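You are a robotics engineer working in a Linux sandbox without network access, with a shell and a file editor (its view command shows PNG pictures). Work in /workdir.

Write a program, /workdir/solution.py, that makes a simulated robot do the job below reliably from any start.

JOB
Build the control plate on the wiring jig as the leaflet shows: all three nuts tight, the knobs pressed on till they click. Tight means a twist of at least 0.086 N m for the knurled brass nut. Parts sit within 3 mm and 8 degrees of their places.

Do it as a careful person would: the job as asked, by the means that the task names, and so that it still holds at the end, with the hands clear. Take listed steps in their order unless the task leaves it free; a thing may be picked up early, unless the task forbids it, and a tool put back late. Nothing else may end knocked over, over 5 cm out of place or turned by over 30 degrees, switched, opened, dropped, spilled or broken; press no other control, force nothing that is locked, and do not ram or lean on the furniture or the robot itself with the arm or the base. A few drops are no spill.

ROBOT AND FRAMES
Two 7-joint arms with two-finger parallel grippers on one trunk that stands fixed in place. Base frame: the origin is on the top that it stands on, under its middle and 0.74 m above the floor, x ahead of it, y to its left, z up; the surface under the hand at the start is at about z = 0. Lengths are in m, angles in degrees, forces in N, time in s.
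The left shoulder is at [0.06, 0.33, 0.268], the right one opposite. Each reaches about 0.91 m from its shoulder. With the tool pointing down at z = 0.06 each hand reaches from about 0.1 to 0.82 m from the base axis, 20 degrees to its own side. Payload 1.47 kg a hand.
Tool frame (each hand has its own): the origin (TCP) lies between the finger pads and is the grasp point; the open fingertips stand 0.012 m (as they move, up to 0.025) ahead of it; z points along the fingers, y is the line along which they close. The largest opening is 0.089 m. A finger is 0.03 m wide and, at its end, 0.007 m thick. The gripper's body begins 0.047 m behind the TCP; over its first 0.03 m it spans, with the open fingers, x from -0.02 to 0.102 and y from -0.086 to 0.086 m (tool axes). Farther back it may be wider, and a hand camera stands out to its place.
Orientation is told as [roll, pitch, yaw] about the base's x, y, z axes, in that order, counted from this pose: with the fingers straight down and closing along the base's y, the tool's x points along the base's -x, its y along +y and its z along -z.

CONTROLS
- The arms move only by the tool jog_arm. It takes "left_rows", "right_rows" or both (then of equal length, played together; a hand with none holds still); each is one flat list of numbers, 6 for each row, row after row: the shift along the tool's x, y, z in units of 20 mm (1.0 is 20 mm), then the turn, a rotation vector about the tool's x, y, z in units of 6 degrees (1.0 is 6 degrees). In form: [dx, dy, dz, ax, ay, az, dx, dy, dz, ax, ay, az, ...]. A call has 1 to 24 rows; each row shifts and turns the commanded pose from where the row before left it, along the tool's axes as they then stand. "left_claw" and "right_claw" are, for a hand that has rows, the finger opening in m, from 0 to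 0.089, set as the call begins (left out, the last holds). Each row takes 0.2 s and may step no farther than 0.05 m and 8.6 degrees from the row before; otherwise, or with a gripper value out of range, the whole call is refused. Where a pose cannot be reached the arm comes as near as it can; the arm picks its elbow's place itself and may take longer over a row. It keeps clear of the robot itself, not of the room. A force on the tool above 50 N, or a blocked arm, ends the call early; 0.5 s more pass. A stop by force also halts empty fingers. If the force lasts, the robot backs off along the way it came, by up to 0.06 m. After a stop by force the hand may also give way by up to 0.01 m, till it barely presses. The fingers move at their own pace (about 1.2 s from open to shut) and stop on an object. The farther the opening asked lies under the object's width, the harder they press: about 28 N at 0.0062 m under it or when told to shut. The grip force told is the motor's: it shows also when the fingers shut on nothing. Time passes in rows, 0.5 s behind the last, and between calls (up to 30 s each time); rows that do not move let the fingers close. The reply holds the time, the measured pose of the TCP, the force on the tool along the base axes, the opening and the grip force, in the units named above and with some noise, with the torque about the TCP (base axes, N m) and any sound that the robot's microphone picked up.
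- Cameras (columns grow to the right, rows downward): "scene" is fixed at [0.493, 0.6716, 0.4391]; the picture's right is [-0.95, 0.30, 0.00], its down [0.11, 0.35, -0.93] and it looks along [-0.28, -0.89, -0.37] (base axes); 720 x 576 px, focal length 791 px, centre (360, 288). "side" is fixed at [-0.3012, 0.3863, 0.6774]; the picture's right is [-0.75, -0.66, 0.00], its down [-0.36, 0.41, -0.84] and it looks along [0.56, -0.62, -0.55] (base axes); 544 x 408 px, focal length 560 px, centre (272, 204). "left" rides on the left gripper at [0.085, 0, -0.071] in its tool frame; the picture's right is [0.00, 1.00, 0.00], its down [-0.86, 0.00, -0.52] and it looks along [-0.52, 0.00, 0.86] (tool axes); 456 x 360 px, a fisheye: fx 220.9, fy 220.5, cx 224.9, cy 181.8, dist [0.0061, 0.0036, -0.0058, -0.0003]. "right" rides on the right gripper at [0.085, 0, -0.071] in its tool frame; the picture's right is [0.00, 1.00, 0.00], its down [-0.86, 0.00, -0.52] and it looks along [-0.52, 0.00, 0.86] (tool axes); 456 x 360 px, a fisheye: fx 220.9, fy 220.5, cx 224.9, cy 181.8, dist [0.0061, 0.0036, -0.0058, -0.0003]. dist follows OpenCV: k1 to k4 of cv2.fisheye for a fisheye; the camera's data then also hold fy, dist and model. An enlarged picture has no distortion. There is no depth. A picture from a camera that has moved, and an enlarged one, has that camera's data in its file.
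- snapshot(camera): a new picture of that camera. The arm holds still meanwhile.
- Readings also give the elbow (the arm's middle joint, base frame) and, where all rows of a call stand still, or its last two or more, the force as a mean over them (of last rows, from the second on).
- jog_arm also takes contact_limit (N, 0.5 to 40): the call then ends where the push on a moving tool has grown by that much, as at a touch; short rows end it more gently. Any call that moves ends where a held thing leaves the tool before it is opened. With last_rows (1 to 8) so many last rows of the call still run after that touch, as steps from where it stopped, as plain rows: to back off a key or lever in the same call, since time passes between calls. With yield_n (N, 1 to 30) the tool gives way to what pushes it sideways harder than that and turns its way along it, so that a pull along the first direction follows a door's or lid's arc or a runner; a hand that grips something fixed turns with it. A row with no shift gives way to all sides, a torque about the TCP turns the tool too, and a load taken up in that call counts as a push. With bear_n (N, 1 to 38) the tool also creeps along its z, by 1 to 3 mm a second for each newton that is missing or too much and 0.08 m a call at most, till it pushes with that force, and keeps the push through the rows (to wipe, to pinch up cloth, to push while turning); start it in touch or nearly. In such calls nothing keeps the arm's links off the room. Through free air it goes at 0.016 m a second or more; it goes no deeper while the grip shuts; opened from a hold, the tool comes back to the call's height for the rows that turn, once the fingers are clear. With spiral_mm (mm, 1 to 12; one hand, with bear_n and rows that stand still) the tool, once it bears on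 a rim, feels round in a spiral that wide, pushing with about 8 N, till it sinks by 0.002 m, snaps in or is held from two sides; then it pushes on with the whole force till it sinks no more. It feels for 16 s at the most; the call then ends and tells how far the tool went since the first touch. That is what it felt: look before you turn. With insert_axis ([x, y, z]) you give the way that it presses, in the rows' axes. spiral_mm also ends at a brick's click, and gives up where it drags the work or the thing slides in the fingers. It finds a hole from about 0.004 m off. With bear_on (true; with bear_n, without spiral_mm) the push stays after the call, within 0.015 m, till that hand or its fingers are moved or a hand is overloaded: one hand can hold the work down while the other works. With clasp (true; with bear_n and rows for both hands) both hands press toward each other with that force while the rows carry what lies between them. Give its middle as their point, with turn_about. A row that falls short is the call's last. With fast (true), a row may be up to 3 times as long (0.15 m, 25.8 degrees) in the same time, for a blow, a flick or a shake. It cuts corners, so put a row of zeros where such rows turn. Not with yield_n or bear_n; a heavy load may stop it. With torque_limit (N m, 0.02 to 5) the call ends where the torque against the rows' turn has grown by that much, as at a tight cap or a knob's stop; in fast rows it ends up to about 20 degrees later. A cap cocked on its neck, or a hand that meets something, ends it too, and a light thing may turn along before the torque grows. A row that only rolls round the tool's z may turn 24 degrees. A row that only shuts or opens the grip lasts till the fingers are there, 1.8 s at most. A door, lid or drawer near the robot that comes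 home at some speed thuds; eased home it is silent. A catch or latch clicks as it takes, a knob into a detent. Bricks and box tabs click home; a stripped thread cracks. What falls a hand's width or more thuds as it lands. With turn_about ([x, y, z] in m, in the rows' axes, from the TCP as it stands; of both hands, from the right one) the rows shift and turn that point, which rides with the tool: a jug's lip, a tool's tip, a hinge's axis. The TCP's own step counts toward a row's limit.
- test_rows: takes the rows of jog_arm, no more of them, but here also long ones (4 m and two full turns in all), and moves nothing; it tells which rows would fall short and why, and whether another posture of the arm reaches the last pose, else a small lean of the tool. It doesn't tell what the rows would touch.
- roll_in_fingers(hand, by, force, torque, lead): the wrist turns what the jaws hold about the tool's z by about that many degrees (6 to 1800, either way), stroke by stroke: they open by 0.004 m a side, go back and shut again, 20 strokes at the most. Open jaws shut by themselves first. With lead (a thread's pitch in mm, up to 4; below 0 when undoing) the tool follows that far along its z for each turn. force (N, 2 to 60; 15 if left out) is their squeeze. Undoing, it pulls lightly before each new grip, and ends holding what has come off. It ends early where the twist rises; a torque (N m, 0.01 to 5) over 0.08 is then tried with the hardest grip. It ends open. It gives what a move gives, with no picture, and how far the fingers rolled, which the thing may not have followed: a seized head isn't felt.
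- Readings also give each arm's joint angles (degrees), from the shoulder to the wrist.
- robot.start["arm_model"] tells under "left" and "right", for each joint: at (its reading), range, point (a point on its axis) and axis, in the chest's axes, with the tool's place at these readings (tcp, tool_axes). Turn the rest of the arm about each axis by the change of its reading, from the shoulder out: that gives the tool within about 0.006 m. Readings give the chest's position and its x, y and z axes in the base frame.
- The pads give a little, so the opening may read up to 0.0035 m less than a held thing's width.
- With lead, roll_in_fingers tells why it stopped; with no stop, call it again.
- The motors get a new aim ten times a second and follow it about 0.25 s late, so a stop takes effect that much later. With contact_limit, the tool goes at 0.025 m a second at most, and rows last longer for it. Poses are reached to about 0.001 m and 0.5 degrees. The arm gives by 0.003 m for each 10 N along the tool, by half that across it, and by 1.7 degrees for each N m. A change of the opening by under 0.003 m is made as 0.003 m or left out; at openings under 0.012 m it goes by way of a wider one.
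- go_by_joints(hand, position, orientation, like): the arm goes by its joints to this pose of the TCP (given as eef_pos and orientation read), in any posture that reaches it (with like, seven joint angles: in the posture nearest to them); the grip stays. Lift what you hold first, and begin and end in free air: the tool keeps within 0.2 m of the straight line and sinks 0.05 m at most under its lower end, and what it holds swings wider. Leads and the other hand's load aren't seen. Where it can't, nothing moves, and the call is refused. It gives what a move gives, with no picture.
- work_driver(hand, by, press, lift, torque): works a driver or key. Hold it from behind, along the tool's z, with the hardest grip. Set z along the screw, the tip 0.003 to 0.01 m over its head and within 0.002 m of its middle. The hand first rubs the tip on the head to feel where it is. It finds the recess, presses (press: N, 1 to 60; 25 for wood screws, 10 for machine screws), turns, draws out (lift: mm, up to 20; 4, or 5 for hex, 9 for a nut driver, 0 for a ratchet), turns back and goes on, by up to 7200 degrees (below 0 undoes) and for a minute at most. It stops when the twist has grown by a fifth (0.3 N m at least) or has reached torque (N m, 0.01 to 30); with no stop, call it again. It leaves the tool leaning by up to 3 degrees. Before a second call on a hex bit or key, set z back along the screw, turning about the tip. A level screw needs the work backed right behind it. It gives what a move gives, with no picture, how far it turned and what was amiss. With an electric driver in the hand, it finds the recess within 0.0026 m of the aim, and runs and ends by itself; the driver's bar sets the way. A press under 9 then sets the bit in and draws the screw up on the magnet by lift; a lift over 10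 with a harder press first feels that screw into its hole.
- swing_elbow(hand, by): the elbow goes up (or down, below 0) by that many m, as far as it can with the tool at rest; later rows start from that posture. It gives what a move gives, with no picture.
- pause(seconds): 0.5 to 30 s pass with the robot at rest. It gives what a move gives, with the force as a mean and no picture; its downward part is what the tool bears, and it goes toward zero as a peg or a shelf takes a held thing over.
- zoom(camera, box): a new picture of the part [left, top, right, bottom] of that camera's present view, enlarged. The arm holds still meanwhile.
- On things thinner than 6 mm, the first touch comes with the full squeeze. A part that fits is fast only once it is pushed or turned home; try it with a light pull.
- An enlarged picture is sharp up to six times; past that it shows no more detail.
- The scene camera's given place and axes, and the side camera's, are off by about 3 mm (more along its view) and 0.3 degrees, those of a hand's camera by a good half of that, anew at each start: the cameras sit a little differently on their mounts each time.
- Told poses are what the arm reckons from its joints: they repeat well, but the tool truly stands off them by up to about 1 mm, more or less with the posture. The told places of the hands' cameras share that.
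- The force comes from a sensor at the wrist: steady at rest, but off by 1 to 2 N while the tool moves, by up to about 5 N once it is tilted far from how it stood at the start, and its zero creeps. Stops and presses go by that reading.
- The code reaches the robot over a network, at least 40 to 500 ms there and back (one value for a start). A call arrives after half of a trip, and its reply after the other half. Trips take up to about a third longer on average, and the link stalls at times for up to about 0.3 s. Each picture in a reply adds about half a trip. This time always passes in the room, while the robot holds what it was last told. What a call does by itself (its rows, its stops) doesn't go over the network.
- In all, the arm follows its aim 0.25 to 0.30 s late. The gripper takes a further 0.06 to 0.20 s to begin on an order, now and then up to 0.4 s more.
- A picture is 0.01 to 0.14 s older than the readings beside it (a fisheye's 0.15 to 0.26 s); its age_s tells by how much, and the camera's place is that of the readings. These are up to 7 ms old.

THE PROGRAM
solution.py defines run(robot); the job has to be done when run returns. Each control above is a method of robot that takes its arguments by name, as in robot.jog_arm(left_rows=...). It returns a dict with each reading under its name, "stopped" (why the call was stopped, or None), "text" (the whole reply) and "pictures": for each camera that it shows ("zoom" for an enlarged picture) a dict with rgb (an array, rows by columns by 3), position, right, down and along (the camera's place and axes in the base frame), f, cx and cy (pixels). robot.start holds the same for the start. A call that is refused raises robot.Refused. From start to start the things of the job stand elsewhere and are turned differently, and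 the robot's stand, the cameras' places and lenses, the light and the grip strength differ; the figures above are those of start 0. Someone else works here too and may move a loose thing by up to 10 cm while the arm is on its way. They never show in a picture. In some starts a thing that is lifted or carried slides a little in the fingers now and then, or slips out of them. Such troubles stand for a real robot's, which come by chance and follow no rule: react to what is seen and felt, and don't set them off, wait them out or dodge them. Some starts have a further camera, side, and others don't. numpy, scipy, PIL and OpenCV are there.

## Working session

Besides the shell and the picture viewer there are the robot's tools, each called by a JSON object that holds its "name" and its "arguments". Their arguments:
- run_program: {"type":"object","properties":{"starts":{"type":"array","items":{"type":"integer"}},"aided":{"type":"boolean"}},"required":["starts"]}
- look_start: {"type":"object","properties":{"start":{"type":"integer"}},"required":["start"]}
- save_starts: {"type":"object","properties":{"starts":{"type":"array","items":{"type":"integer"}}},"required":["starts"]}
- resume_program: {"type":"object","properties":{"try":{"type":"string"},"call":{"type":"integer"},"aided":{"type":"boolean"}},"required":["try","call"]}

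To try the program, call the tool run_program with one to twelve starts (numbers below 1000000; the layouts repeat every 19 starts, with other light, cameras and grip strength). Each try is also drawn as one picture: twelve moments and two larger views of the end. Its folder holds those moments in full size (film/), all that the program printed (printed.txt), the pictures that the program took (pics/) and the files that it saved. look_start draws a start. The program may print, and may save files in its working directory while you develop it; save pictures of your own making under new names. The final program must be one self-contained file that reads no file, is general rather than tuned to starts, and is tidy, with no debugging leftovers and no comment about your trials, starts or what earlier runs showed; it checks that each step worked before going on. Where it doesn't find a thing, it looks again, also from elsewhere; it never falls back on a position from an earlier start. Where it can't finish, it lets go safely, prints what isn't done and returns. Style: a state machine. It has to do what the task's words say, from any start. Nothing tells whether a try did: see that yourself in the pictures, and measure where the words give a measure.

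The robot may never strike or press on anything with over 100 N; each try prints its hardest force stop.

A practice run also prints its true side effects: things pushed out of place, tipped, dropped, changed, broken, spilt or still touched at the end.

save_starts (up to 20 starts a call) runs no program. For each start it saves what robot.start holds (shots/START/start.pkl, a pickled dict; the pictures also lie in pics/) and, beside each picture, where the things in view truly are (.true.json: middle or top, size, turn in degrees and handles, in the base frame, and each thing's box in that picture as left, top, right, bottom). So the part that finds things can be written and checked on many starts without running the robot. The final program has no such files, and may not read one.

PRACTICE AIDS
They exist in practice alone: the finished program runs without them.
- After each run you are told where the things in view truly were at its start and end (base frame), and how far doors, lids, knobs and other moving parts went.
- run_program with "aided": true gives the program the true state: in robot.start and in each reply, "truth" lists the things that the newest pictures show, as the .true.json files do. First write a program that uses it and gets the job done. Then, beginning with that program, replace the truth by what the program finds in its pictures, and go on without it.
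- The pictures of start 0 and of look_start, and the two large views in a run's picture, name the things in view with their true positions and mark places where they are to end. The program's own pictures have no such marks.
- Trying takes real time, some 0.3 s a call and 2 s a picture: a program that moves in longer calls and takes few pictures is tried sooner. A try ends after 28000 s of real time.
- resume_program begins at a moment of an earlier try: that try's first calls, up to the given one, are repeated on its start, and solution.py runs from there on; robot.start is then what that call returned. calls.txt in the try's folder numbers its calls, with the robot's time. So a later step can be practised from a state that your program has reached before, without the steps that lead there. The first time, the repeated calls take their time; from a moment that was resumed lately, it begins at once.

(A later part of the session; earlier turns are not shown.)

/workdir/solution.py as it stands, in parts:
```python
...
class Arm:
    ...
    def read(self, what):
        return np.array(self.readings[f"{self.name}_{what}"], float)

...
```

```bash
cd /workdir && python - <<'E'
import ast
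t=ast.parse(open('solution.py').read())
for f in ast.walk(t):
    if isinstance(f,ast.FunctionDef):
        st={}; ld=set()
        for n in ast.walk(f):
            if isinstance(n,ast.Name):
                if isinstance(n.ctx,ast.Store): st[n.id]=n.lineno
                else: ld.add(n.id)
        for a in f.args.args:
            if a.arg!='self': st.setdefault(a.arg,f.lineno)
        for k,l in st.items():
            if k not in ld and k!='_': print('unused',f.name,k,l)
E
ls runs/076_start149/film; ls runs/076_start149/pics | wc -l; sed -n 560,1080p solution.py
```

```text
unused set_down touched 1930
00_0s.png
01_47s.png
02_103s.png
03_145s.png
04_229s.png
05_354s.png
06_541s.png
07_702s.png
08_872s.png
09_1021s.png
10_1257s.png
11_1525s.png
340

def direction_of(normals):
    return np.round(np.arctan2(normals[:, 1], normals[:, 0]) * 8 / np.pi).astype(int) % 8


class Picture:
    """A pinhole picture from a hand's camera, and the fitting of shapes to its edges."""

    def __init__(self, shot, arm):
        self.rgb, self.arm, self.opening = shot["rgb"], arm, arm.opening
        self.f, self.centre = shot["f"], np.array([shot["cx"], shot["cy"]]) - 0.5
        self.told_eye = 1000 * np.array(shot["position"])
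        self.told_axes = np.array([shot["right"], shot["down"], shot["along"]])
        self.tool_axes = self.told_axes.T @ arm.camera_axes
        self.tcp = self.told_eye - self.tool_axes @ arm.camera_place
        self.size = np.array(self.rgb.shape[1::-1])
        logs = np.log(cv2.GaussianBlur(self.rgb.astype(np.float32), (0, 0), 1.0) + 25)
        self.slopes = cv2.Sobel(logs, -1, 1, 0) / 8, cv2.Sobel(logs, -1, 0, 1) / 8
        self.maps = {}

    @property
    def eye(self):
        return self.told_eye + self.arm.mount[:3] @ self.told_axes

    @property
    def axes(self):
        return swivel(self.arm.mount[3:]) @ self.told_axes

    def project(self, points):
        q = (points - self.eye) @ self.axes.T
        return self.centre + self.f * q[..., :2] / np.maximum(q[..., 2:], 1.0)

    def pixels_per_mm(self, point):
        return self.f / float((point - self.eye) @ self.axes[2])

    def shows(self, points):
        """Whether the points lie in the picture and are not behind the fingers."""
        pixels = self.project(points)
        shown = ((pixels > 3) & (pixels < self.size - 4)).all(1)
        start, eye = (points - self.tcp) @ self.tool_axes, (self.eye - self.tcp) @ self.tool_axes
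        inner, tip = self.opening / 2 - 0.3, tip_ahead(self.opening) + 0.7
        for side in (-1, 1):
            for thick, end in ((9.5, tip), (14, tip - 20), (36, tip - 42)):
                y = sorted([side * inner, side * (inner + thick)])
                shown &= ~enters_box(start, eye - start, [-16, y[0], -60], [16, y[1], end])
        return shown

    def outline(self, body, others=()):
        """The body's visible edge points, their pixels and the edges' normals in the picture."""
        points, tangents = body.shape.outline(body.own(self.eye))
        points, tangents = body.point(points), tangents @ body.R.T
        seen = self.shows(points)
        for other in others:
            seen &= ~other.hides(points, self.eye, skin=-0.5)
        points, pixels = points[seen], self.project(points[seen])
        along = self.project(points + 0.1 * tangents[seen]) - pixels
        along /= np.maximum(np.linalg.norm(along, axis=1, keepdims=True), 1e-9)
        return points, pixels, along[:, ::-1] * [-1, 1]

    def sample(self, image, pixels, mode=cv2.INTER_LINEAR):
        return cv2.remap(image, np.ascontiguousarray(pixels, np.float32), None, mode)

    def edges_near(self, pixels, normals, reach, scale):
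        """For each pixel, the offset of the likeliest edge along its normal, and its clearness.

        The slopes are averaged over a millimetre of the edge, which quiets the picture's grain.
        """
        steps = np.arange(-reach - 0.5, reach + 0.6, 0.5)
        track = pixels[:, None] + steps[None, :, None] * normals[:, None]
        along = scale * normals[:, None, ::-1] * [1, -1]
        across = sum(self.sample(self.slopes[k], track + mm * along, cv2.INTER_CUBIC) * normals[:, k, None, None]
                     for k in (0, 1) for mm in (-0.6, -0.3, 0, 0.3, 0.6))
        across = np.linalg.norm(across, axis=2) / 5
        before, here, after = across[:, :-2], across[:, 1:-1], across[:, 2:]
        peaks = np.where((here >= before) & (here >= after), here, 0)
        best = np.argmax(np.sqrt(peaks) * np.exp(-0.7 * (steps[1:-1] / reach) ** 2), axis=1)
        at = np.arange(len(best)), best
        nudge = 0.25 * (after[at] - before[at]) / np.maximum(2 * here[at] - before[at] - after[at], 1e-6)
        return steps[1:-1][best] + np.clip(nudge, -0.25, 0.25), np.clip((peaks[at] - 0.015) / 0.035, 0, 1)

    def support(self, body, others=()):
        """The share of the body's visible outline that lies on edges of the picture."""
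        points, pixels, normals = self.outline(body, others)
        if len(points) < 12:
            return 0.0
        scale = self.pixels_per_mm(body.p)
        slack = max(1.0, 0.3 * scale)
        offsets, clearness = self.edges_near(pixels, normals, 2 * slack, scale)
        return float(np.mean(clearness * np.exp(-0.5 * (offsets / slack) ** 2)))

    def search(self, bodies, radius, step=1.0, others=()):
        """The best of these bodies, each tried at level shifts up to the radius, and its score."""
        grid = np.arange(-int(radius / step), int(radius / step) + 1) * step
        shifts = np.array([[x, y, 0] for x in grid for y in grid if np.hypot(x, y) <= radius])
        slack = round(2 * step * self.pixels_per_mm(bodies[0].p)) / 2
        if slack not in self.maps:
            self.maps[slack] = direction_maps(*self.slopes, slack)
        best, best_score = bodies[0], 0.0
        for body in bodies:
            points, _, normals = self.outline(body, others)
            if len(points) < 12:
                continue
            pixels = np.clip(np.round(self.project(points + shifts[:, None])), 0, self.size - 1).astype(int)
            scores = self.maps[slack][direction_of(normals), pixels[..., 1], pixels[..., 0]].mean(1)
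            if scores.max() > best_score:
                best, best_score = body.shifted(shifts[scores.argmax()]), float(scores.max())
        return best, best_score


def fit(pictures, body, doubt, reach=1.5, others=(), mount_doubt=np.zeros(6), axes=np.eye(3)):
    """Draws a body onto the pictures' edges.

    doubt says how far it may be off: three shifts (mm) and three turns (degrees) along the
    given axes.  With mount_doubt, the camera's mount is corrected as well.
    """
    arm = pictures[0].arm
    scale = np.r_[doubt[:3], np.radians(doubt[3:]), mount_doubt[:3], np.radians(mount_doubt[3:])]
    gone = np.zeros(12)
    for window in np.geomspace(reach, 0.3, 9):
        normal_matrix, pull = np.eye(12), -gone
        for picture in pictures:
            points, pixels, normals = picture.outline(body, others)
            if not len(points):
                continue
            span = max(1.5, window * picture.pixels_per_mm(body.p))
            offsets, clearness = picture.edges_near(pixels, normals, span, picture.pixels_per_mm(body.p))
            q = (points - picture.eye) @ picture.axes.T
            by_q = picture.f / q[:, 2:] * np.c_[normals, -(normals * q[:, :2]).sum(1) / q[:, 2]]
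            by_point = by_q @ picture.axes
            J = np.c_[by_point @ axes, np.cross(points - body.p, by_point) @ axes, -by_q, np.cross(q, by_q)] * scale
            weight = clearness / (1 + (offsets / (0.35 * span)) ** 2) / 2.0 ** 2
            normal_matrix = normal_matrix + J.T @ (J * weight[:, None])
            pull = pull + J.T @ (weight * offsets)
        change = np.linalg.solve(normal_matrix, pull)
        gone += change
        change *= scale
        body = replace(body, p=body.p + axes @ change[:3], R=swivel(axes @ change[3:6]) @ body.R)
        arm.mount = arm.mount + change[6:]
    return body


def fit_mount(pictures, jig):
    """Finds the jig and the camera's error together, from pictures that were taken from all sides.

    The error shifts the jig's image along with the tool, so a first guess comes from where each picture has it.
    """
    arm = pictures[0].arm
    arm.mount = np.zeros(6)
    seen = np.concatenate([picture.search([jig], 12, 1.5)[0].p[:2] for picture in pictures])
    effects = np.concatenate([np.c_[np.eye(2), -picture.tool_axes[:2, :2]] for picture in pictures])
    guess = np.linalg.lstsq(effects, seen, rcond=None)[0]
    arm.mount[:3] = arm.camera_axes @ at_height(guess[2:], 0)
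    jig = replace(jig, p=at_height(guess, jig.p[2]))
    return fit(pictures, jig, [3, 3, 0.5, 0.1, 0.1, 2], reach=4, mount_doubt=np.array([3, 3, 3, 0.2, 0.2, 0.2]))

# ------------------------------------------------------------------ the survey of the table

MAP_ORIGIN, MAP_SIZE = np.array([-60.0, -540.0]), (680, 900)       # maps have a pixel per mm, rows along x
UNSEEN = (-2.0, 0.0, 0.0)       # the tint of places that no picture shows
TILE = 125.0                    # half the side of the patch of table that one survey picture is for


def map_point(row, column, z):
    return at_height(MAP_ORIGIN + [row, column], z)


class Survey:
    """Pictures of the whole table from above, and what they show."""

    def __init__(self, tiles):
        self.tiles = tiles          # pairs of a patch's middle and its picture

    def patches(self, z):
        """Each picture redrawn from straight above for things at this height, with its window in the map."""
        for middle, picture in self.tiles:
            low = np.maximum(np.round(middle[:2] - TILE - MAP_ORIGIN), 0).astype(int)
            high = np.minimum(low + 2 * int(TILE), MAP_SIZE)
            x, y = np.meshgrid(*[np.arange(low[k], high[k]) + MAP_ORIGIN[k] for k in (0, 1)], indexing="ij")
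            pixels = picture.project(np.stack([x, y, np.full_like(x, z)], -1))
            shown = ((pixels > 2) & (pixels < picture.size - 3)).all(-1)
            smooth = cv2.GaussianBlur(picture.rgb.astype(np.float32), (0, 0), 0.5 * picture.pixels_per_mm(middle))
            logs = np.log(picture.sample(smooth, np.clip(pixels, 0, picture.size - 1)) + 10)
            yield picture, np.s_[low[0]:high[0], low[1]:high[1]], logs, shown

    def tints(self, z):
        """Like patches, but giving how much brighter, redder and yellower than the table each place is."""
        patches = [(picture, window, logs @ np.float32([[1, 1, 0], [0, -1, 1], [0, 0, -1]]), shown)
                   for picture, window, logs, shown in self.patches(z)]
        table = np.median(np.concatenate([tint[shown][::20] for _, _, tint, shown in patches]), axis=0)
        for picture, window, tint, shown in patches:
            wood = shown & (abs(tint - table)[..., 1:] < 0.07).all(-1)
            yield picture, window, tint - (np.median(tint[wood], axis=0) if wood.mean() > 0.1 else table), shown

    def tint_map(self, z):
        whole = np.full(MAP_SIZE + (3,), UNSEEN, np.float32)
        for _, window, tint, shown in self.tints(z):
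            whole[window][shown] = tint[shown]
        return cv2.blur(whole, (3, 3))

    def flat_shape(self, shape, z, yaws, rolls=(0,)):
        """The place where a shape, with its origin at this height, fits best, and its score."""
        points, tangents = shape.outline(1e4 * UP)
        maps = np.zeros((8,) + MAP_SIZE, np.float32)
        for _, window, logs, shown in self.patches(z + points[:, 2].mean()):
            found = direction_maps(cv2.Sobel(logs, -1, 0, 1) / 8, cv2.Sobel(logs, -1, 1, 0) / 8, 3) * shown
            maps[(slice(None),) + window] = np.maximum(maps[(slice(None),) + window], found)
        maps = np.pad(maps[:, ::2, ::2], ((0, 0), (60, 60), (60, 60)))
        rows, columns = MAP_SIZE[0] // 2, MAP_SIZE[1] // 2
        best, best_score = None, -1.0
        for roll, yaw in product(rolls, yaws):
            R = turn("yz", (roll, yaw))
            normals = np.cross(tangents @ R.T, UP)
            scores = np.zeros((rows, columns), np.float32)
            for (i, j, _), k in zip(np.round(points @ R.T / 2).astype(int) + 60, direction_of(normals)):
                scores += maps[k, i:i + rows, j:j + columns]
            if scores.max() / len(points) > best_score:
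                row, column = np.unravel_index(scores.argmax(), scores.shape)
                best, best_score = Body(shape, map_point(2 * row, 2 * column, z), R), scores.max() / len(points)
        return fit([picture for _, picture in self.tiles], best, [2, 2, 0, 0, 0, 2], reach=2.5), float(best_score)

    def spots(self, kind):
        """Places whose colour stands out as this kind's does."""
        weights, inner, outer, least, z = SPOT_LOOKS[kind]
        spots = []
        for picture, window, tint, shown in self.tints(z):
            look = np.pad(tint @ np.float32(weights), outer, mode="edge")
            rings = []
            for radius in (outer, *inner):
                offsets = np.round(ring(radius, 0, count=16)[:, :2]).astype(int) + outer
                rings.append(np.sort([look[i:i + shown.shape[0], j:j + shown.shape[1]] for i, j in offsets], axis=0))
            on, around = np.max([values[3:10].mean(0) for values in rings[1:]], axis=0), rings[0][7:13].mean(0)
            strength = cv2.GaussianBlur(on - around, (0, 0), 1.5)
            spots += self.peaks(strength * shown / least, picture, window, z)
        return self.strongest(spots)

    def oddities(self):
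        """Places where something small stands out from its surroundings, whatever its colour."""
        spots = []
        for picture, window, logs, shown in self.patches(8):
            levels = np.uint8(np.clip(60 * logs - 100, 0, 255))
            odd = cv2.absdiff(levels, cv2.medianBlur(levels, 41)).max(2)
            strength = cv2.GaussianBlur(np.float32(np.minimum(odd, 20)), (0, 0), 5) / 4
            spots += self.peaks(strength * shown, picture, window, 8)
        return self.strongest(spots)

    @staticmethod
    def peaks(strength, picture, window, z):
        """The peaks over 1 in a patch's map: each one's strength, its point, and the picture."""
        found = np.argwhere((strength > 1) & (strength == cv2.dilate(strength, np.ones((15, 15), np.uint8))))
        return [(float(strength[row, column]), map_point(row + window[0].start, column + window[1].start, z), picture)
                for row, column in found if 8 < min(row, column, strength.shape[0] - row, strength.shape[1] - column)]

    @staticmethod
    def strongest(spots):
        kept = []
        for spot in sorted(spots, key=lambda spot: -spot[0]):
            if all(apart(spot[1], other[1]) > 14 for other in kept):
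                kept.append(spot)
        return kept

    @staticmethod
    def blobs(mask, least_area, least_width):
        """The points, in mm, of each large patch of the mask, without what is narrow about it."""
        disc = cv2.getStructuringElement(cv2.MORPH_ELLIPSE, (least_width, least_width))
        mask = cv2.morphologyEx(mask.astype(np.uint8), cv2.MORPH_OPEN, disc)
        count, labels, sizes, _ = cv2.connectedComponentsWithStats(mask)
        return [np.float32(np.argwhere(labels == k) + MAP_ORIGIN)
                for k in range(1, count) if sizes[k, cv2.CC_STAT_AREA] > least_area]

    def boards(self):
        """The brown boards that lie on the table; a brass nut beside one is much the same colour."""
        boards, tint = [], self.tint_map(BOARD_TOP - 3)
        brown = binary_fill_holes((tint[..., 1] > 0.05) & (tint[..., 1] + tint[..., 2] > 0.17))
        for points in self.blobs(brown, 3500, 25):
            middle, size, angle = cv2.minAreaRect(points)
            half = np.array(size) / 2 - 1
            boards.append(Body(Shape(boxes=[(np.r_[-half, 0], np.r_[half, BOARD_TOP])]),
                               at_height(middle, 0), turn("z", angle)))
        return boards

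    @cached_property
    def bare(self):
        """A map of where the bare table shows."""
        tint = self.tint_map(0)
        bare = (tint[..., 0] > -0.6) & (abs(tint[..., 1]) < 0.09) & (abs(tint[..., 2]) < 0.12)
        return cv2.morphologyEx(bare.astype(np.uint8), cv2.MORPH_CLOSE, np.ones((3, 3), np.uint8))

    @cached_property
    def right_edge(self):
        """The y at which the table meets the wall, or else at which the map ends."""
        return MAP_ORIGIN[1] + np.argmax(self.bare[200:560].mean(0) > 0.4)

    def wall(self):
        return Body(Shape(boxes=[([-900, -900, -900], [2000, self.right_edge, 2000])]), np.zeros(3))

    def leaflets(self):
        """The leaflets that stand at the far side, each as a slab that leans back from its foot."""
        tint = self.tint_map(0)
        paper = (tint[..., 1] + tint[..., 2] < -0.12) & (tint[..., 0] > -0.8)
        paper[:, :int(self.right_edge + 15 - MAP_ORIGIN[1])] = False
        leaflets = []
        for points in self.blobs(paper, 800, 5):
            if points[:, 0].max() < 560 or np.ptp(points[:, 1]) < 25:
                continue
            front = points[np.unique(points[:, 1], return_index=True)[1]].astype(float)
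            apart_by = len(front) // 3
            slope = np.median((front[apart_by:, 0] - front[:-apart_by, 0]) / apart_by)
            off = front[:, 0] - slope * front[:, 1]
            foot = front[abs(off - np.median(off)) < 3]
            if len(foot) > 10:
                half = apart(foot[0], foot[-1]) / 2 + 10
                leaflets.append(Body(Shape(boxes=[([0, -half, -200], [150, half, 305])]),
                                     at_height((foot[0] + foot[-1]) / 2, 0),
                                     turn("z", -np.degrees(np.arctan(slope))) @ turn("y", 25)))
        return [one for one in leaflets if all(other.distance(one.p) > 0 for other in leaflets if other is not one)]

    def room(self, known):
        """A map of how far each place is from anything that is not bare table, leaving out the known bodies."""
        bare = self.bare.copy()
        for body in known:
            hull = cv2.convexHull(np.int32(body.hull[:, 1::-1] - MAP_ORIGIN[::-1]))
            cv2.polylines(cv2.fillConvexPoly(bare, hull, 1), [hull], True, 1, 24)
        return cv2.distanceTransform(np.pad(bare, 1), cv2.DIST_L2, 5)[1:-1, 1:-1]


# For each kind: the blend of tints that marks it, radii on it and one around it, the least
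# contrast between the two, and the height at which it is looked for.
SPOT_LOOKS = {"pot": ([0, -0.5, -1], [6], 20, 0.12, 12.0),
              "nut": ([0, -1, 1], [6, 2], 12, 0.15, 24.0),
              "knob": ([-1, 0, 0], [5], 17, 0.5, 12.0)}


# ------------------------------------------------------------------ what lies on the table

@dataclass(frozen=True)
class Kind:
    shape: Shape
    middle: float               # the height on its axis of the middle of its bulk
    grip_z: float               # the height on its axis at which it is held
    width: float                # between the jaws
    extent: tuple               # a box that takes in the part: half sides, bottom and top
    leans: tuple                # at which it can rest on level ground
    seats: tuple                # the heights at which its bottom may be, once it is on the jig
    count: int


KINDS = {"pot": Kind(POT, 7.0, 18.6, 9.0, (22, 14, 0, SHAFT_TOP), (0, 90, 113, 135), (POCKET_FLOOR,), 3),
         "plate": Kind(PLATE, PLATE_THICK / 2, PLATE_THICK / 2, 34.0, (20, 86, 0, PLATE_THICK), (0,), (PLATE_DOWN,), 1),
         "nut": Kind(NUT, 3.0, 3.0, 16.4, (12, 12, 0, 18), (0, 90), (NUT_DOWN, 32, NUT_LANDED), 3),
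         "knob": Kind(KNOB, 9.0, 9.0, 18.7, (13, 13, 0, KNOB_HEIGHT), (0, 90, 180), (KNOB_DOWN, KNOB_LANDED), 3)}
PROPPED = (20, 35, 50, 65, 135, 160)        # leans of a part that has fallen against something
IN_POCKET = (POCKET_FLOOR, 15.5)        # the heights of a pot in a pocket: seated, and with its lugs on the rim

# What the hands keep off unseen: the table, its part that isn't surveyed, and the robot's own stands.
TABLE = Body(Shape(boxes=[([-900, -900, -900], [2000, 2000, 0])]), np.zeros(3))
BEYOND = Body(Shape(boxes=[([150, 300, 0], [2000, 2000, 60]), ([450, 250, 0], [2000, 2000, 300])]), np.zeros(3))
STAND = Shape(cylinders=[(64.5, 0, 13), (50, 13, 100), (60, 100, 330)])
STANDS = [Body(STAND, at_height(shoulder, 0)) for shoulder in SHOULDER.values()]
STANDS.append(Body(Shape(cylinders=[(58, 0, 130)]), np.array([-10.0, 0.0, 0.0])))


@dataclass(eq=False)
class Thing:
    """A loose part."""
    kind: str
    body: Body
    floor: float                # the height of what it stands on
    score: float = 1.0          # how well its outline fitted the picture
    regrips: int = 0            # how often it has been put down and taken anew
    eye: np.ndarray = None      # from where the survey saw it

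    @property
    def middle(self):
        return self.body.point([0, 0, KINDS[self.kind].middle])

    @property
    def posture(self):
        return "upright" if self.body.lean < 45 else "lying" if self.body.lean < 150 else "inverted"

    @property
    def ground(self):
        """The height of what is under fingers that take it."""
        return {NUT_ON_PEG: BOARD_TOP, REST_TOP: 0.0, **dict.fromkeys(IN_POCKET, JIG_TOP)}.get(self.floor, self.floor)

    def sighted_at(self, z):
        """Where its middle is if that lies at this height, along the line on which it was seen."""
        return at_height(self.middle, z) if self.eye is None else along_ray(self.eye, self.middle, z)


def resting(kind, R, point, floor):
    """A part that is turned like this, with its middle over the point and its lowest edge on the floor."""
    body = Body(POT_BODY if kind == "pot" else KINDS[kind].shape, -KINDS[kind].middle * R[:, 2], R)
    return body.shifted(at_height(point, floor - body.hull[:, 2].min()))


def comes_to_rest(kind, body, floor):
    """How a part will stand when it is let go like this."""
    lean = min(KINDS[kind].leans + (180,) * (kind == "nut"), key=lambda lean: abs(lean - body.lean))
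    R = turn("yz", (lean, bearing(body.R[:, 2]) if lean % 180 else body.yaw))
    rested = resting(kind, R, body.point([0, 0, KINDS[kind].middle]), floor)
    return rested if lean % 180 else replace(rested, shape=body.shape)


def top_as_before(nut, before):
    """A nut looks alike from both sides: which is its top follows from how it lay before."""
    top = before.body.R[:, 2]
    if before.posture == "lying" and nut.posture != "lying":
        top = -np.sign((nut.middle - before.middle) @ top) * UP
    return nut.body if nut.body.R[:, 2] @ top >= 0 else upside_down(nut.body)


def upside_down(nut):
    return Body(NUT, nut.point([0, 0, NUT_HEIGHT]), nut.R @ turn("x", 180))


def plate_has_room(plate, others):
    """Whether the plate can lie like this without passing through the table or through other things."""
    inner = plate.point(PLATE.hull * [0.7, 0.95, 0] + 1.5 * UP)
    return inner[:, 2].min() > -2 and all(other.distance(inner).min() > 0 for other in others)


def shows_lugs(picture, pot):
    return len(picture.outline(pot)[0]) > len(picture.outline(replace(pot, shape=POT_BODY))[0]) + 15


def hidden_share(picture, body, others):
    """How much less of its outline a body shows than it would by itself, as it lies or upright."""
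    whole = max(len(picture.outline(alone)[0]) for alone in (body, Body(body.shape, body.p)))
    return 1 - len(picture.outline(body, others)[0]) / max(whole, 1)


def find_in_hand(picture, expected, kind):
    """The held part as the picture shows it, and its support; it may have slid between the pads.

    One picture tells little of a small part's distance, so that is taken to hang as low as it was gripped.
    """
    axes, middle, guesses = picture.tool_axes, expected.point([0, 0, kind.grip_z]), []
    for along, tilt in product(np.arange(-12, 12.1, 0.75), range(-24, 25, 4)):
        spin = swivel(np.radians(tilt) * axes[:, 1])
        origin = middle + along * axes[:, 0] + spin @ (expected.p - middle)
        guesses.append(Body(expected.shape, origin, spin @ expected.R))
    found, _ = picture.search(guesses, 0, 1.5)
    if kind.shape is POT and shows_lugs(picture, found):
        turned = [found.turned(yaw) for yaw in range(-44, 45, 2)]
        found, _ = picture.search([pot for pot in turned if shows_lugs(picture, pot)], 1, 0.5)
    doubt = {PLATE: [2, 1, 2, 1, 3, 2], POT: [2, 1, 0, 1, 3, 4]}.get(kind.shape, [2, 1, 0, 1, 3, 0])
    bodies = [fit([picture], body, doubt, axes=axes) for body in (expected, found)]
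    scores = [picture.support(body) for body in bodies]
    best = int(scores[1] > scores[0] + 0.05)
    return bodies[best], scores[best]


class Bench:
    """What is known of the table and of the work on the jig."""

    def __init__(self):
        self.jig = self.rest = self.wall = self.room = None
        self.boards, self.first_boards, self.leaflets, self.pegs, self.loose = [], [], [], [], []
        self.spoilt, self.sought = [], []       # grasps that have been tried, and parts that were looked for in vain
        self.fitted = {kind: {} for kind in KINDS}      # for each kind, the bodies by pocket
        self.close_ups = {}                     # the latest pictures of pockets in which no pot was seated

    def pocket(self, slot, z):
        return at_height(self.jig.point([0, PITCH * slot, 0]), z + self.jig.p[2] - JIG_TOP)

    def place(self, kind, slot):
        return Body(KINDS[kind].shape, self.pocket(slot, KINDS[kind].seats[0]), self.jig.R)

    def due(self):
        """The kind of part that is to be fitted next, or None."""
        return next((name for name, kind in KINDS.items() if len(self.fitted[name]) < kind.count), None)

    def doubtful(self):
        """The places on the jig at which a mishap may have changed something; the pots' unless the plate is on."""
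        kind, pots = self.due(), list(self.fitted["pot"])
        if kind is not None:
            yield from [(kind, slot) for slot in SLOTS[:KINDS[kind].count] if slot not in self.fitted[kind]]
        if not self.fitted["plate"]:
            yield from [("pot", slot) for slot in pots]

    def best_seen(self, kind):
        """The loose parts of this kind that were seen best, as many as are still needed."""
        parts = sorted((thing for thing in self.loose if thing.kind == kind), key=lambda thing: -thing.score)
        return parts[:KINDS[kind].count - len(self.fitted[kind])]

    def in_the_way(self):
        """The loose parts that are needed next or were seen well enough to be moved aside."""
        return [thing for kind in KINDS for thing in self.best_seen(kind) if thing.score > 0.45 or kind == self.due()]

    def on_jig(self):
        return [thing for thing in self.in_the_way()
                if thing.middle[2] > JIG_TOP - 3 and self.jig.distance(at_height(thing.middle, 1)) == 0]

    def candidates(self, kind):
        """The parts to take next: those of this kind, but first what lies on the jig or on the plate."""
        parts = self.on_jig() or self.best_seen(kind)
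        plates = [thing for thing in parts if thing.kind == "plate"]
        riders = [thing for thing in self.in_the_way() for plate in plates if thing.floor > plate.body.p[2] + 1
                  and plate.body.distance(at_height(thing.middle, thing.floor)) < 2]
        return riders or plates or parts

    def built(self):
        return [body for bodies in self.fitted.values() for body in bodies.values()]

    def small_built(self):
        return [body for body in self.built() if body.shape is not PLATE]

    def fixtures(self):
        return [body for body in (self.jig, self.rest, *self.boards) if body is not None]

    def props(self):
        """What a loose part may stand on or lean against."""
        plates = [thing.body for thing in self.loose if thing.kind == "plate"] + list(self.fitted["plate"].values())
        return self.fixtures() + plates

    def obstacles(self, but=None):
        loose = [thing.body for thing in self.loose if thing is not but]
        return self.fixtures() + [self.wall, BEYOND] + STANDS + self.leaflets + self.pegs + self.built() + loose

    def floors(self, sighted, middle):
        """The heights on which a sighted part may stand, if its middle is this far above them."""
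```

```bash
cd /workdir && sed -n 1080,1350p solution.py
```

```text
        """The heights on which a sighted part may stand, if its middle is this far above them."""
        floors = [0.0]
        for prop in self.props():
            top = JIG_TOP if prop is self.jig else prop.p[2] + prop.shape.hull[:, 2].max()
            point = sighted.sighted_at(top + middle)
            if prop.distance(at_height(point, top - 1)) < 2:
                floors += [top, NUT_ON_PEG] if sighted.kind == "nut" and top == BOARD_TOP else [top]
                if sighted.kind == "pot" and min(apart(point, self.pocket(slot, 0)) for slot in SLOTS) < 15:
                    floors += IN_POCKET
        return floors

    def hypotheses(self, sighted, picture, radius, leans):
        """For each lean and each floor, the pose of a sighted part that fits the picture best, and its handicap.

        That grows with the distance from the line of sight, with the share of the part that would be hidden
        and, for rare poses, with the picture's coarseness.
        """
        kind, step = sighted.kind, max(0.6, 1.6 / picture.pixels_per_mm(sighted.middle))
        near = [body for body in self.props() + self.small_built() if body.distance(sighted.middle) < 45]
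        for lean in leans:
            rotations = [turn("yz", (lean, yaw)) for yaw in (range(0, 360, 15) if lean % 180 else [0])]
            middle = Thing(kind, resting(kind, rotations[0], np.zeros(3), 0), 0).middle[2]
            for floor in self.floors(sighted, middle):
                centre = sighted.sighted_at(floor + middle)
                body, _ = picture.search([resting(kind, R, centre, floor) for R in rotations], radius, step, near)
                aslant = lean % 180 or floor in IN_POCKET
                doubt = [2, 2, 0, 5, 5, 8] if aslant else [2, 2, 0, 0, 0, 8 * (kind == "pot")]
                if kind == "pot":
                    body = replace(fit([picture], body, doubt, others=near) if lean else body, shape=POT)
                    body, _ = picture.search([body.turned(yaw) for yaw in range(0, 360, 8)], step, step, near)
                thing = Thing(kind, fit([picture], body, doubt, others=near), floor, eye=sighted.eye)
                gaps = [body.distance(thing.middle) for body in near if not (body is self.jig and floor in IN_POCKET)]
                if min(gaps, default=99) > max(2.5, KINDS[kind].middle - 2):
                    rare = lean == 180 or lean not in KINDS[kind].leans or kind == "nut" and floor == BOARD_TOP
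                    rare = lean > 65 if floor in IN_POCKET else rare
                    thing.score, hidden = picture.support(thing.body, near), hidden_share(picture, thing.body, near)
                    yield thing, min(0.03 * apart(thing.middle, centre), 0.2) + 0.4 * hidden + 0.2 * step * rare

    def recognise(self, sighted, picture, radius):
        """The likeliest pose of a sighted part."""
        rated = [(replace(sighted, score=0.0), 1.0)]
        rated += self.hypotheses(sighted, picture, radius, KINDS[sighted.kind].leans)
        gap = min(prop.distance(sighted.sighted_at(z)) for prop in self.props() for z in (12, 30))
        if max(thing.score for thing, _ in rated) < 0.7 and gap < 16:
            rated += self.hypotheses(sighted, picture, radius, PROPPED[:4] if sighted.kind == "nut" else PROPPED)
        return max(rated, key=lambda entry: entry[0].score - entry[1])[0]

    def recognise_plate(self, thing, picture):
        """The plate near where it was thought to be; off its rest it may lie at any height and aslant."""
        others, was = [other.body for other in self.loose if other is not thing], thing.body
        body, _ = picture.search([was.turned(yaw) for yaw in range(-4, 5)], 8, 1, others)
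        bodies = [fit([picture], body, [2, 2, 0.3, 0, 0, 2], others=others)]
        if picture.support(bodies[0], others) < 0.75:
            solids = self.fixtures() + self.built()
            for z in range(0, 50, 4):
                guesses = [Body(PLATE, thing.sighted_at(z), turn("xyz", (pitch, roll, was.yaw)))
                           for pitch, roll in product(range(-15, 16, 3), range(-60, 61, 15))]
                facing = [one for one in guesses if one.own(picture.eye)[2] > np.linalg.norm(one.p - picture.eye) / 2]
                body, _ = picture.search(facing, 9, 1.5, others)
                body = fit([picture], body, [3, 3, 3, 6, 6, 3], reach=3, others=others)
                if plate_has_room(body, solids):
                    bodies.append(body)
        body = max(bodies, key=lambda body: picture.support(body, others))
        on_jig = self.jig.distance(at_height(body.p, 1)) < 20 and body.hull[:, 2].min() > JIG_TOP - 4
        floor = thing.floor if body is bodies[0] else JIG_TOP if on_jig else 0.0
        return Thing("plate", body, floor, picture.support(body, others))

    def look_again(self, thing, arm):
        """Corrects what is known of a loose part by a close picture; tells whether it is still there."""
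        if thing.kind == "plate":
            picture = arm.look(thing.body.point(1.15 * corners(*KINDS["plate"].extent)))
            seen = self.recognise_plate(thing, picture)
        else:
            picture = arm.look_at(thing.middle, 14 + max(KINDS[thing.kind].extent[:2]))
            seen = self.recognise(thing, picture, 12)
        if 0.4 < seen.score < thing.score - 0.15 and thing.posture == "lying" and apart(seen.middle, thing.middle) < 3:
            return True         # seen from one end, a lying part shows its bearing less well than it did before
        if seen.score < 0.52:
            return False
        thing.body = top_as_before(seen, thing) if thing.kind == "nut" else seen.body
        thing.floor, thing.score = seen.floor, seen.score
        return True

    def find_stem(self, shape, slot, picture, others):
        """Where the threaded stem of a fitted pot stands."""
        stem, _ = picture.search([Body(shape, self.pocket(slot, POCKET_FLOOR))], 5, 0.5, others)
        stem = fit([picture], stem, [1, 1, 0.1, 0, 0, 0], reach=1, others=others)
        if picture.support(stem, others) < 0.55:
            raise Trouble("the pot's stem is not in sight")
        return stem

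    def find_seated(self, kind, slot, picture):
        """The part of this kind that the picture shows at its place on the jig, or None."""
        place = self.place(kind, slot)
        if kind == "nut":
            body, score = self.find_threaded_nut(slot, picture)
        else:
            others = {"pot": [self.jig], "plate": self.small_built(), "knob": []}[kind]
            yaws = range(-6, 7) if kind == "plate" else [0]
            body, _ = picture.search([place.turned(yaw) for yaw in yaws], 5, 0.5, others)
            doubt = {"pot": [1, 1, 0.2, 2, 2, 4], "plate": [1, 1, 0.2, 1, 1, 2], "knob": [1, 1, 0.2, 0, 0, 0]}[kind]
            body = fit([picture], body, doubt, reach=1, others=others)
            score = picture.support(body, others)
            if kind == "pot":
                score = min(score, 0.15 + picture.support(replace(body, shape=SHAFT)))
        if score > 0.58 and body.lean < 4 and apart(body.p, place.p) < 5:
            return body
        if kind == "pot":
            self.close_ups[slot] = picture
        return None

    def find_threaded_nut(self, slot, picture):
        """A nut around this pocket's stem, and its support; the shaft's end tells how high it sits."""
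        stem = Body(SHAFT, self.pocket(slot, POCKET_FLOOR))
        nuts = [Body(NUT, self.pocket(slot, z)) for z in KINDS["nut"].seats]
        nut, _ = picture.search(nuts, 5, 0.5, [stem])
        nut = fit([picture], nut, [1, 1, 0, 0, 0, 0], reach=1, others=[replace(stem, p=at_height(nut.p, stem.p[2]))])
        top = nut.point([0, 0, NUT_HEIGHT])
        heights = np.arange(27, 39, 0.25)
        stems = [replace(stem, p=at_height(along_ray(picture.eye, top, z + NUT_HEIGHT), stem.p[2])) for z in heights]
        scores = [picture.support(stem) for stem in stems]
        best = int(np.argmax(scores))
        nut = Body(NUT, at_height(stems[best].p, heights[best]))
        return nut, min(picture.support(nut, [stems[best]]) + 0.1, scores[best] + 0.15)

    def take_in(self, survey):
        """Replaces what was known of the loose things by what the survey shows."""
        nuts_before, boards_before = [thing for thing in self.loose if thing.kind == "nut"], self.boards
        self.loose, self.wall, self.boards, self.leaflets = [], survey.wall(), survey.boards(), survey.leaflets()
        self.first_boards = self.first_boards or self.boards
        rest, score = survey.flat_shape(REST, REST_TOP, range(-90, 90, 3))
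        if score > 0.7:
            self.rest = rest
        if not self.fitted["plate"]:
            self.find_plate(survey)
        while self.close_ups:       # a pot may sit askew in a pocket, or half covered
            slot, picture = self.close_ups.popitem()
            self.note("pot", self.pocket(slot, JIG_TOP + 3), picture, 0.75, most_lean=70)
        for kind in ("knob", "pot", "nut"):
            for strength, point, picture in survey.spots(kind)[:16]:
                self.note(kind, point, picture, min(strength, 1.6) / 1.6)
            found = len(self.fitted[kind]) + sum(part.score > 0.5 for part in self.best_seen(kind))
            if kind == self.due() and found < KINDS[kind].count:
                for _, point, picture in survey.oddities():     # a part that mirrors the light loses its colour
                    self.note(kind, point, picture, 0.6, most_lean=45)
        self.loose = [thing for thing in self.loose if thing.score > 0.45 or thing in self.best_seen(thing.kind)]
        for nut, before in product(self.best_seen("nut"), nuts_before):
            if apart(nut.middle, before.middle) < 10:
                nut.body = top_as_before(nut, before)
        self.pegs = [peg.shifted(new.p - old.p) for peg, old, new in product(self.pegs, boards_before, self.boards)
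                     if old.distance(peg.p) == 0 and old.distance(new.p) == 0]
        self.pegs += [Body(PEG, at_height(thing.body.p, 1)) for thing in self.loose
                      if thing.kind == "nut" and thing.floor in (BOARD_TOP, NUT_ON_PEG)]
        self.room = survey.room([thing.body for thing in self.loose if thing.score > 0.5])

    def note(self, kind, point, picture, credit, most_lean=180):
        """Adds the part at a spot of the survey, if it is likely enough; less so where one was looked for in vain."""
        if self.explains(picture, point):
            return
        spot = Thing(kind, Body(KINDS[kind].shape, point - KINDS[kind].middle * UP), 0.0, eye=picture.eye)
        thing = self.recognise(spot, picture, 7)
        thing.score *= credit
        if thing.score > 0.33 and thing.body.lean <= most_lean:
            thing.score *= 0.6 ** sum(old.kind == kind and apart(old.middle, thing.middle) < 10 for old in self.sought)
            self.loose.append(thing)

    def find_plate(self, survey):
        """From above, the plate's height hardly shows: it is taken to lie level, as low as other things let it."""
        yaws = range(-90, 90, 3)
        found = [survey.flat_shape(PLATE, REST_TOP, yaws)]
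        if found[0][1] < 0.7:
            found += [survey.flat_shape(PLATE, 40, yaws), survey.flat_shape(PLATE, 11, yaws, rolls=(-45, 45))]
        body, score = max(found, key=lambda entry: entry[1])
        if score > 0.45:
            self.rest = self.rest or Body(REST, at_height(body.p, REST_TOP), turn("z", body.yaw))
            for floor in (0.0, REST_TOP, JIG_TOP, PLATE_DOWN, POCKET_FLOOR + SHAFT_TOP):
                body = Body(PLATE, at_height(body.p, floor), turn("z", body.yaw))
                if plate_has_room(body, self.fixtures() + self.built()):
                    break
            self.loose.append(Thing("plate", body, floor, score))

    def explains(self, picture, point):
        """Whether something known already lies where the picture shows this point."""
        ray = np.array([along_ray(picture.eye, point, z) for z in range(2, 58, 4)])
        if self.wall.distance(point) < 5 or BEYOND.distance(point) == 0:
            return True
        if any(body.hides(ray[2:3], picture.eye)[0] for body in self.leaflets + STANDS):
            return True
        for plate in self.fitted["plate"].values():
            ray = ray[~plate.hides(ray, picture.eye)]
        known = [thing.body for thing in self.loose] + self.built()
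        return any(body.distance(ray).min() < 1 for body in known if body.shape is not PLATE)

    def room_at(self, points):
        """How far each of these places on the table is from anything else."""
        cells = np.clip(np.round(points[:, :2] - MAP_ORIGIN).astype(int), 0, np.array(MAP_SIZE) - 1)
        low = np.c_[points[:, :2], np.full(len(points), 3.0)]
        return np.min([self.room[tuple(cells.T)]] + [body.distance(low) for body in self.obstacles()], axis=0)

    def free_spots(self, radius):
        """Places on the bare table with this much room around them, the handiest first."""
        spots = np.array([[x, y, 0.0] for x in range(160, 460, 20) for y in range(-320, 200, 20)])
        room, reach = self.room_at(spots), np.hypot(*(spots - SHOULDER["left"])[:, :2].T)
        cost = abs(reach - 430) / 8 - np.minimum(room, radius + 45)
        chosen = []
        for k in np.argsort(cost):
            if room[k] > radius and 260 < reach[k] < 640 and all(apart(spots[k], other) > 55 for other in chosen):
                chosen.append(spots[k])
        return chosen

# ------------------------------------------------------------------ planning grasps and ways

TRAVEL_HEIGHT = 108.0           # of the TCP: what it carries then clears the finished plate
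HOVER = 42.0                    # how far above a grasp the hand takes its last look
LANDING = 22.0                  # from how far above the table a part is put down by feel
STROKE = 288.0                  # how far the wrist turns a nut at a time
FLIP_FROM, FLIP_TO = 60.0, -20.0        # tilts that tip a held part over; it settles the rest by itself
PIN_OPENING = 10.0              # of fingers that press on a part to drag it
AROUND, SLANTS, SHIFTS = range(0, 360, 15), (12, -12, 22, -22, -29, 34, 45), (0, 4, -4, 8, -8, 10, -10, 12, -12)
NO_GRASP = 100.0                # the cost of a part that cannot be taken


@lru_cache
def hand_points(opening):
    """Points on the outside of the fingers, the gripper, its camera and the wrist, in tool axes."""
    tip, points = tip_ahead(opening), []
    for side, up in product((-1, 1), (0, 4, 7.5, 12, 17, 24, 32, 42)):
        inner, rib = opening / 2, np.interp(up, [7, 7.5, 32, 42], [7, 13.3, 13.3, 19])
        points += [[x, side * (inner + y), tip - up] for x in (-15, -10, -5, 0, 5, 10, 15) for y in (0, 7)]
        points += [[x, side * (inner + rib), tip - up] for x in (-8, 0, 8)]
    points += product((-27, 0, 27), (-68, -34, 0, 34, 68), (-42,))
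    points += product((-38, 0, 38), (-52, 0, 52), (-100, -150))
    points += product((-60,), (-20, 20), (-82, -128))
    points += product((66, 104), (-18, 18), (-56, -94))
    rings = [ring(radius, z, count=20)[:, :3] for radius, z in ((60, -170), (110, -200), (126, -247), (110, -295))]
    return np.concatenate([np.array(points, float)] + rings)


def clearance(poses, openings, obstacles, load=np.zeros((0, 3))):
    """For each pose, how far the hand and the points of its load stay from the obstacles."""
    openings = np.broadcast_to(np.ceil(openings), len(poses))
    points = np.array([pose.p + np.r_[hand_points(opening), load] @ pose.R.T for pose, opening in zip(poses, openings)])
    return np.min([body.distance(points).min(1) for body in obstacles], axis=0)


@dataclass
class Grasp:
    pose: Pose
    width: float                # of the part between the jaws
    then_tilt: float            # the tilt at which the part is put down again, if it must be
    cost: float
    opening: float = PIN_OPENING
    slide: np.ndarray = None    # the way that the part is dragged, if it is not gripped
    shove: bool = False         # whether a board is dragged off the part instead


def grasp_at(thing, point, width, yaw, tilt, aside, overlap, then_tilt, cost):
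    """The grasp that has a point of the part this far aside of the pads' middle and behind their tips."""
    tip = tip_ahead(width)
    pose = Pose.placing([aside, 0, tip - overlap], point, yaw, tilt)
    lowest_corner = pose.p[2] + tip * pose.R[2, 2] - 15 * abs(pose.R[2, 0])
    return Grasp(pose.shifted(max(0, thing.ground + 1.2 - lowest_corner) * UP), width, then_tilt, cost)


def plate_grasps(plate):
    """Grasps across the plate, unless it stands on its edge."""
    body = plate.body
    roll = abs(body.R[2, 0])
    return [grasp_at(plate, body.point([0, y, PLATE_THICK / 2]), KINDS["plate"].width * np.sqrt(1 - roll ** 2),
                     bearing(body.R[:, 1]) + side, 0, 0, 2.6 + 17 * roll, 0, abs(y) / 25)
            for side, y in product((0, 180), range(-64, 65, 4)) if roll < 0.7]
```

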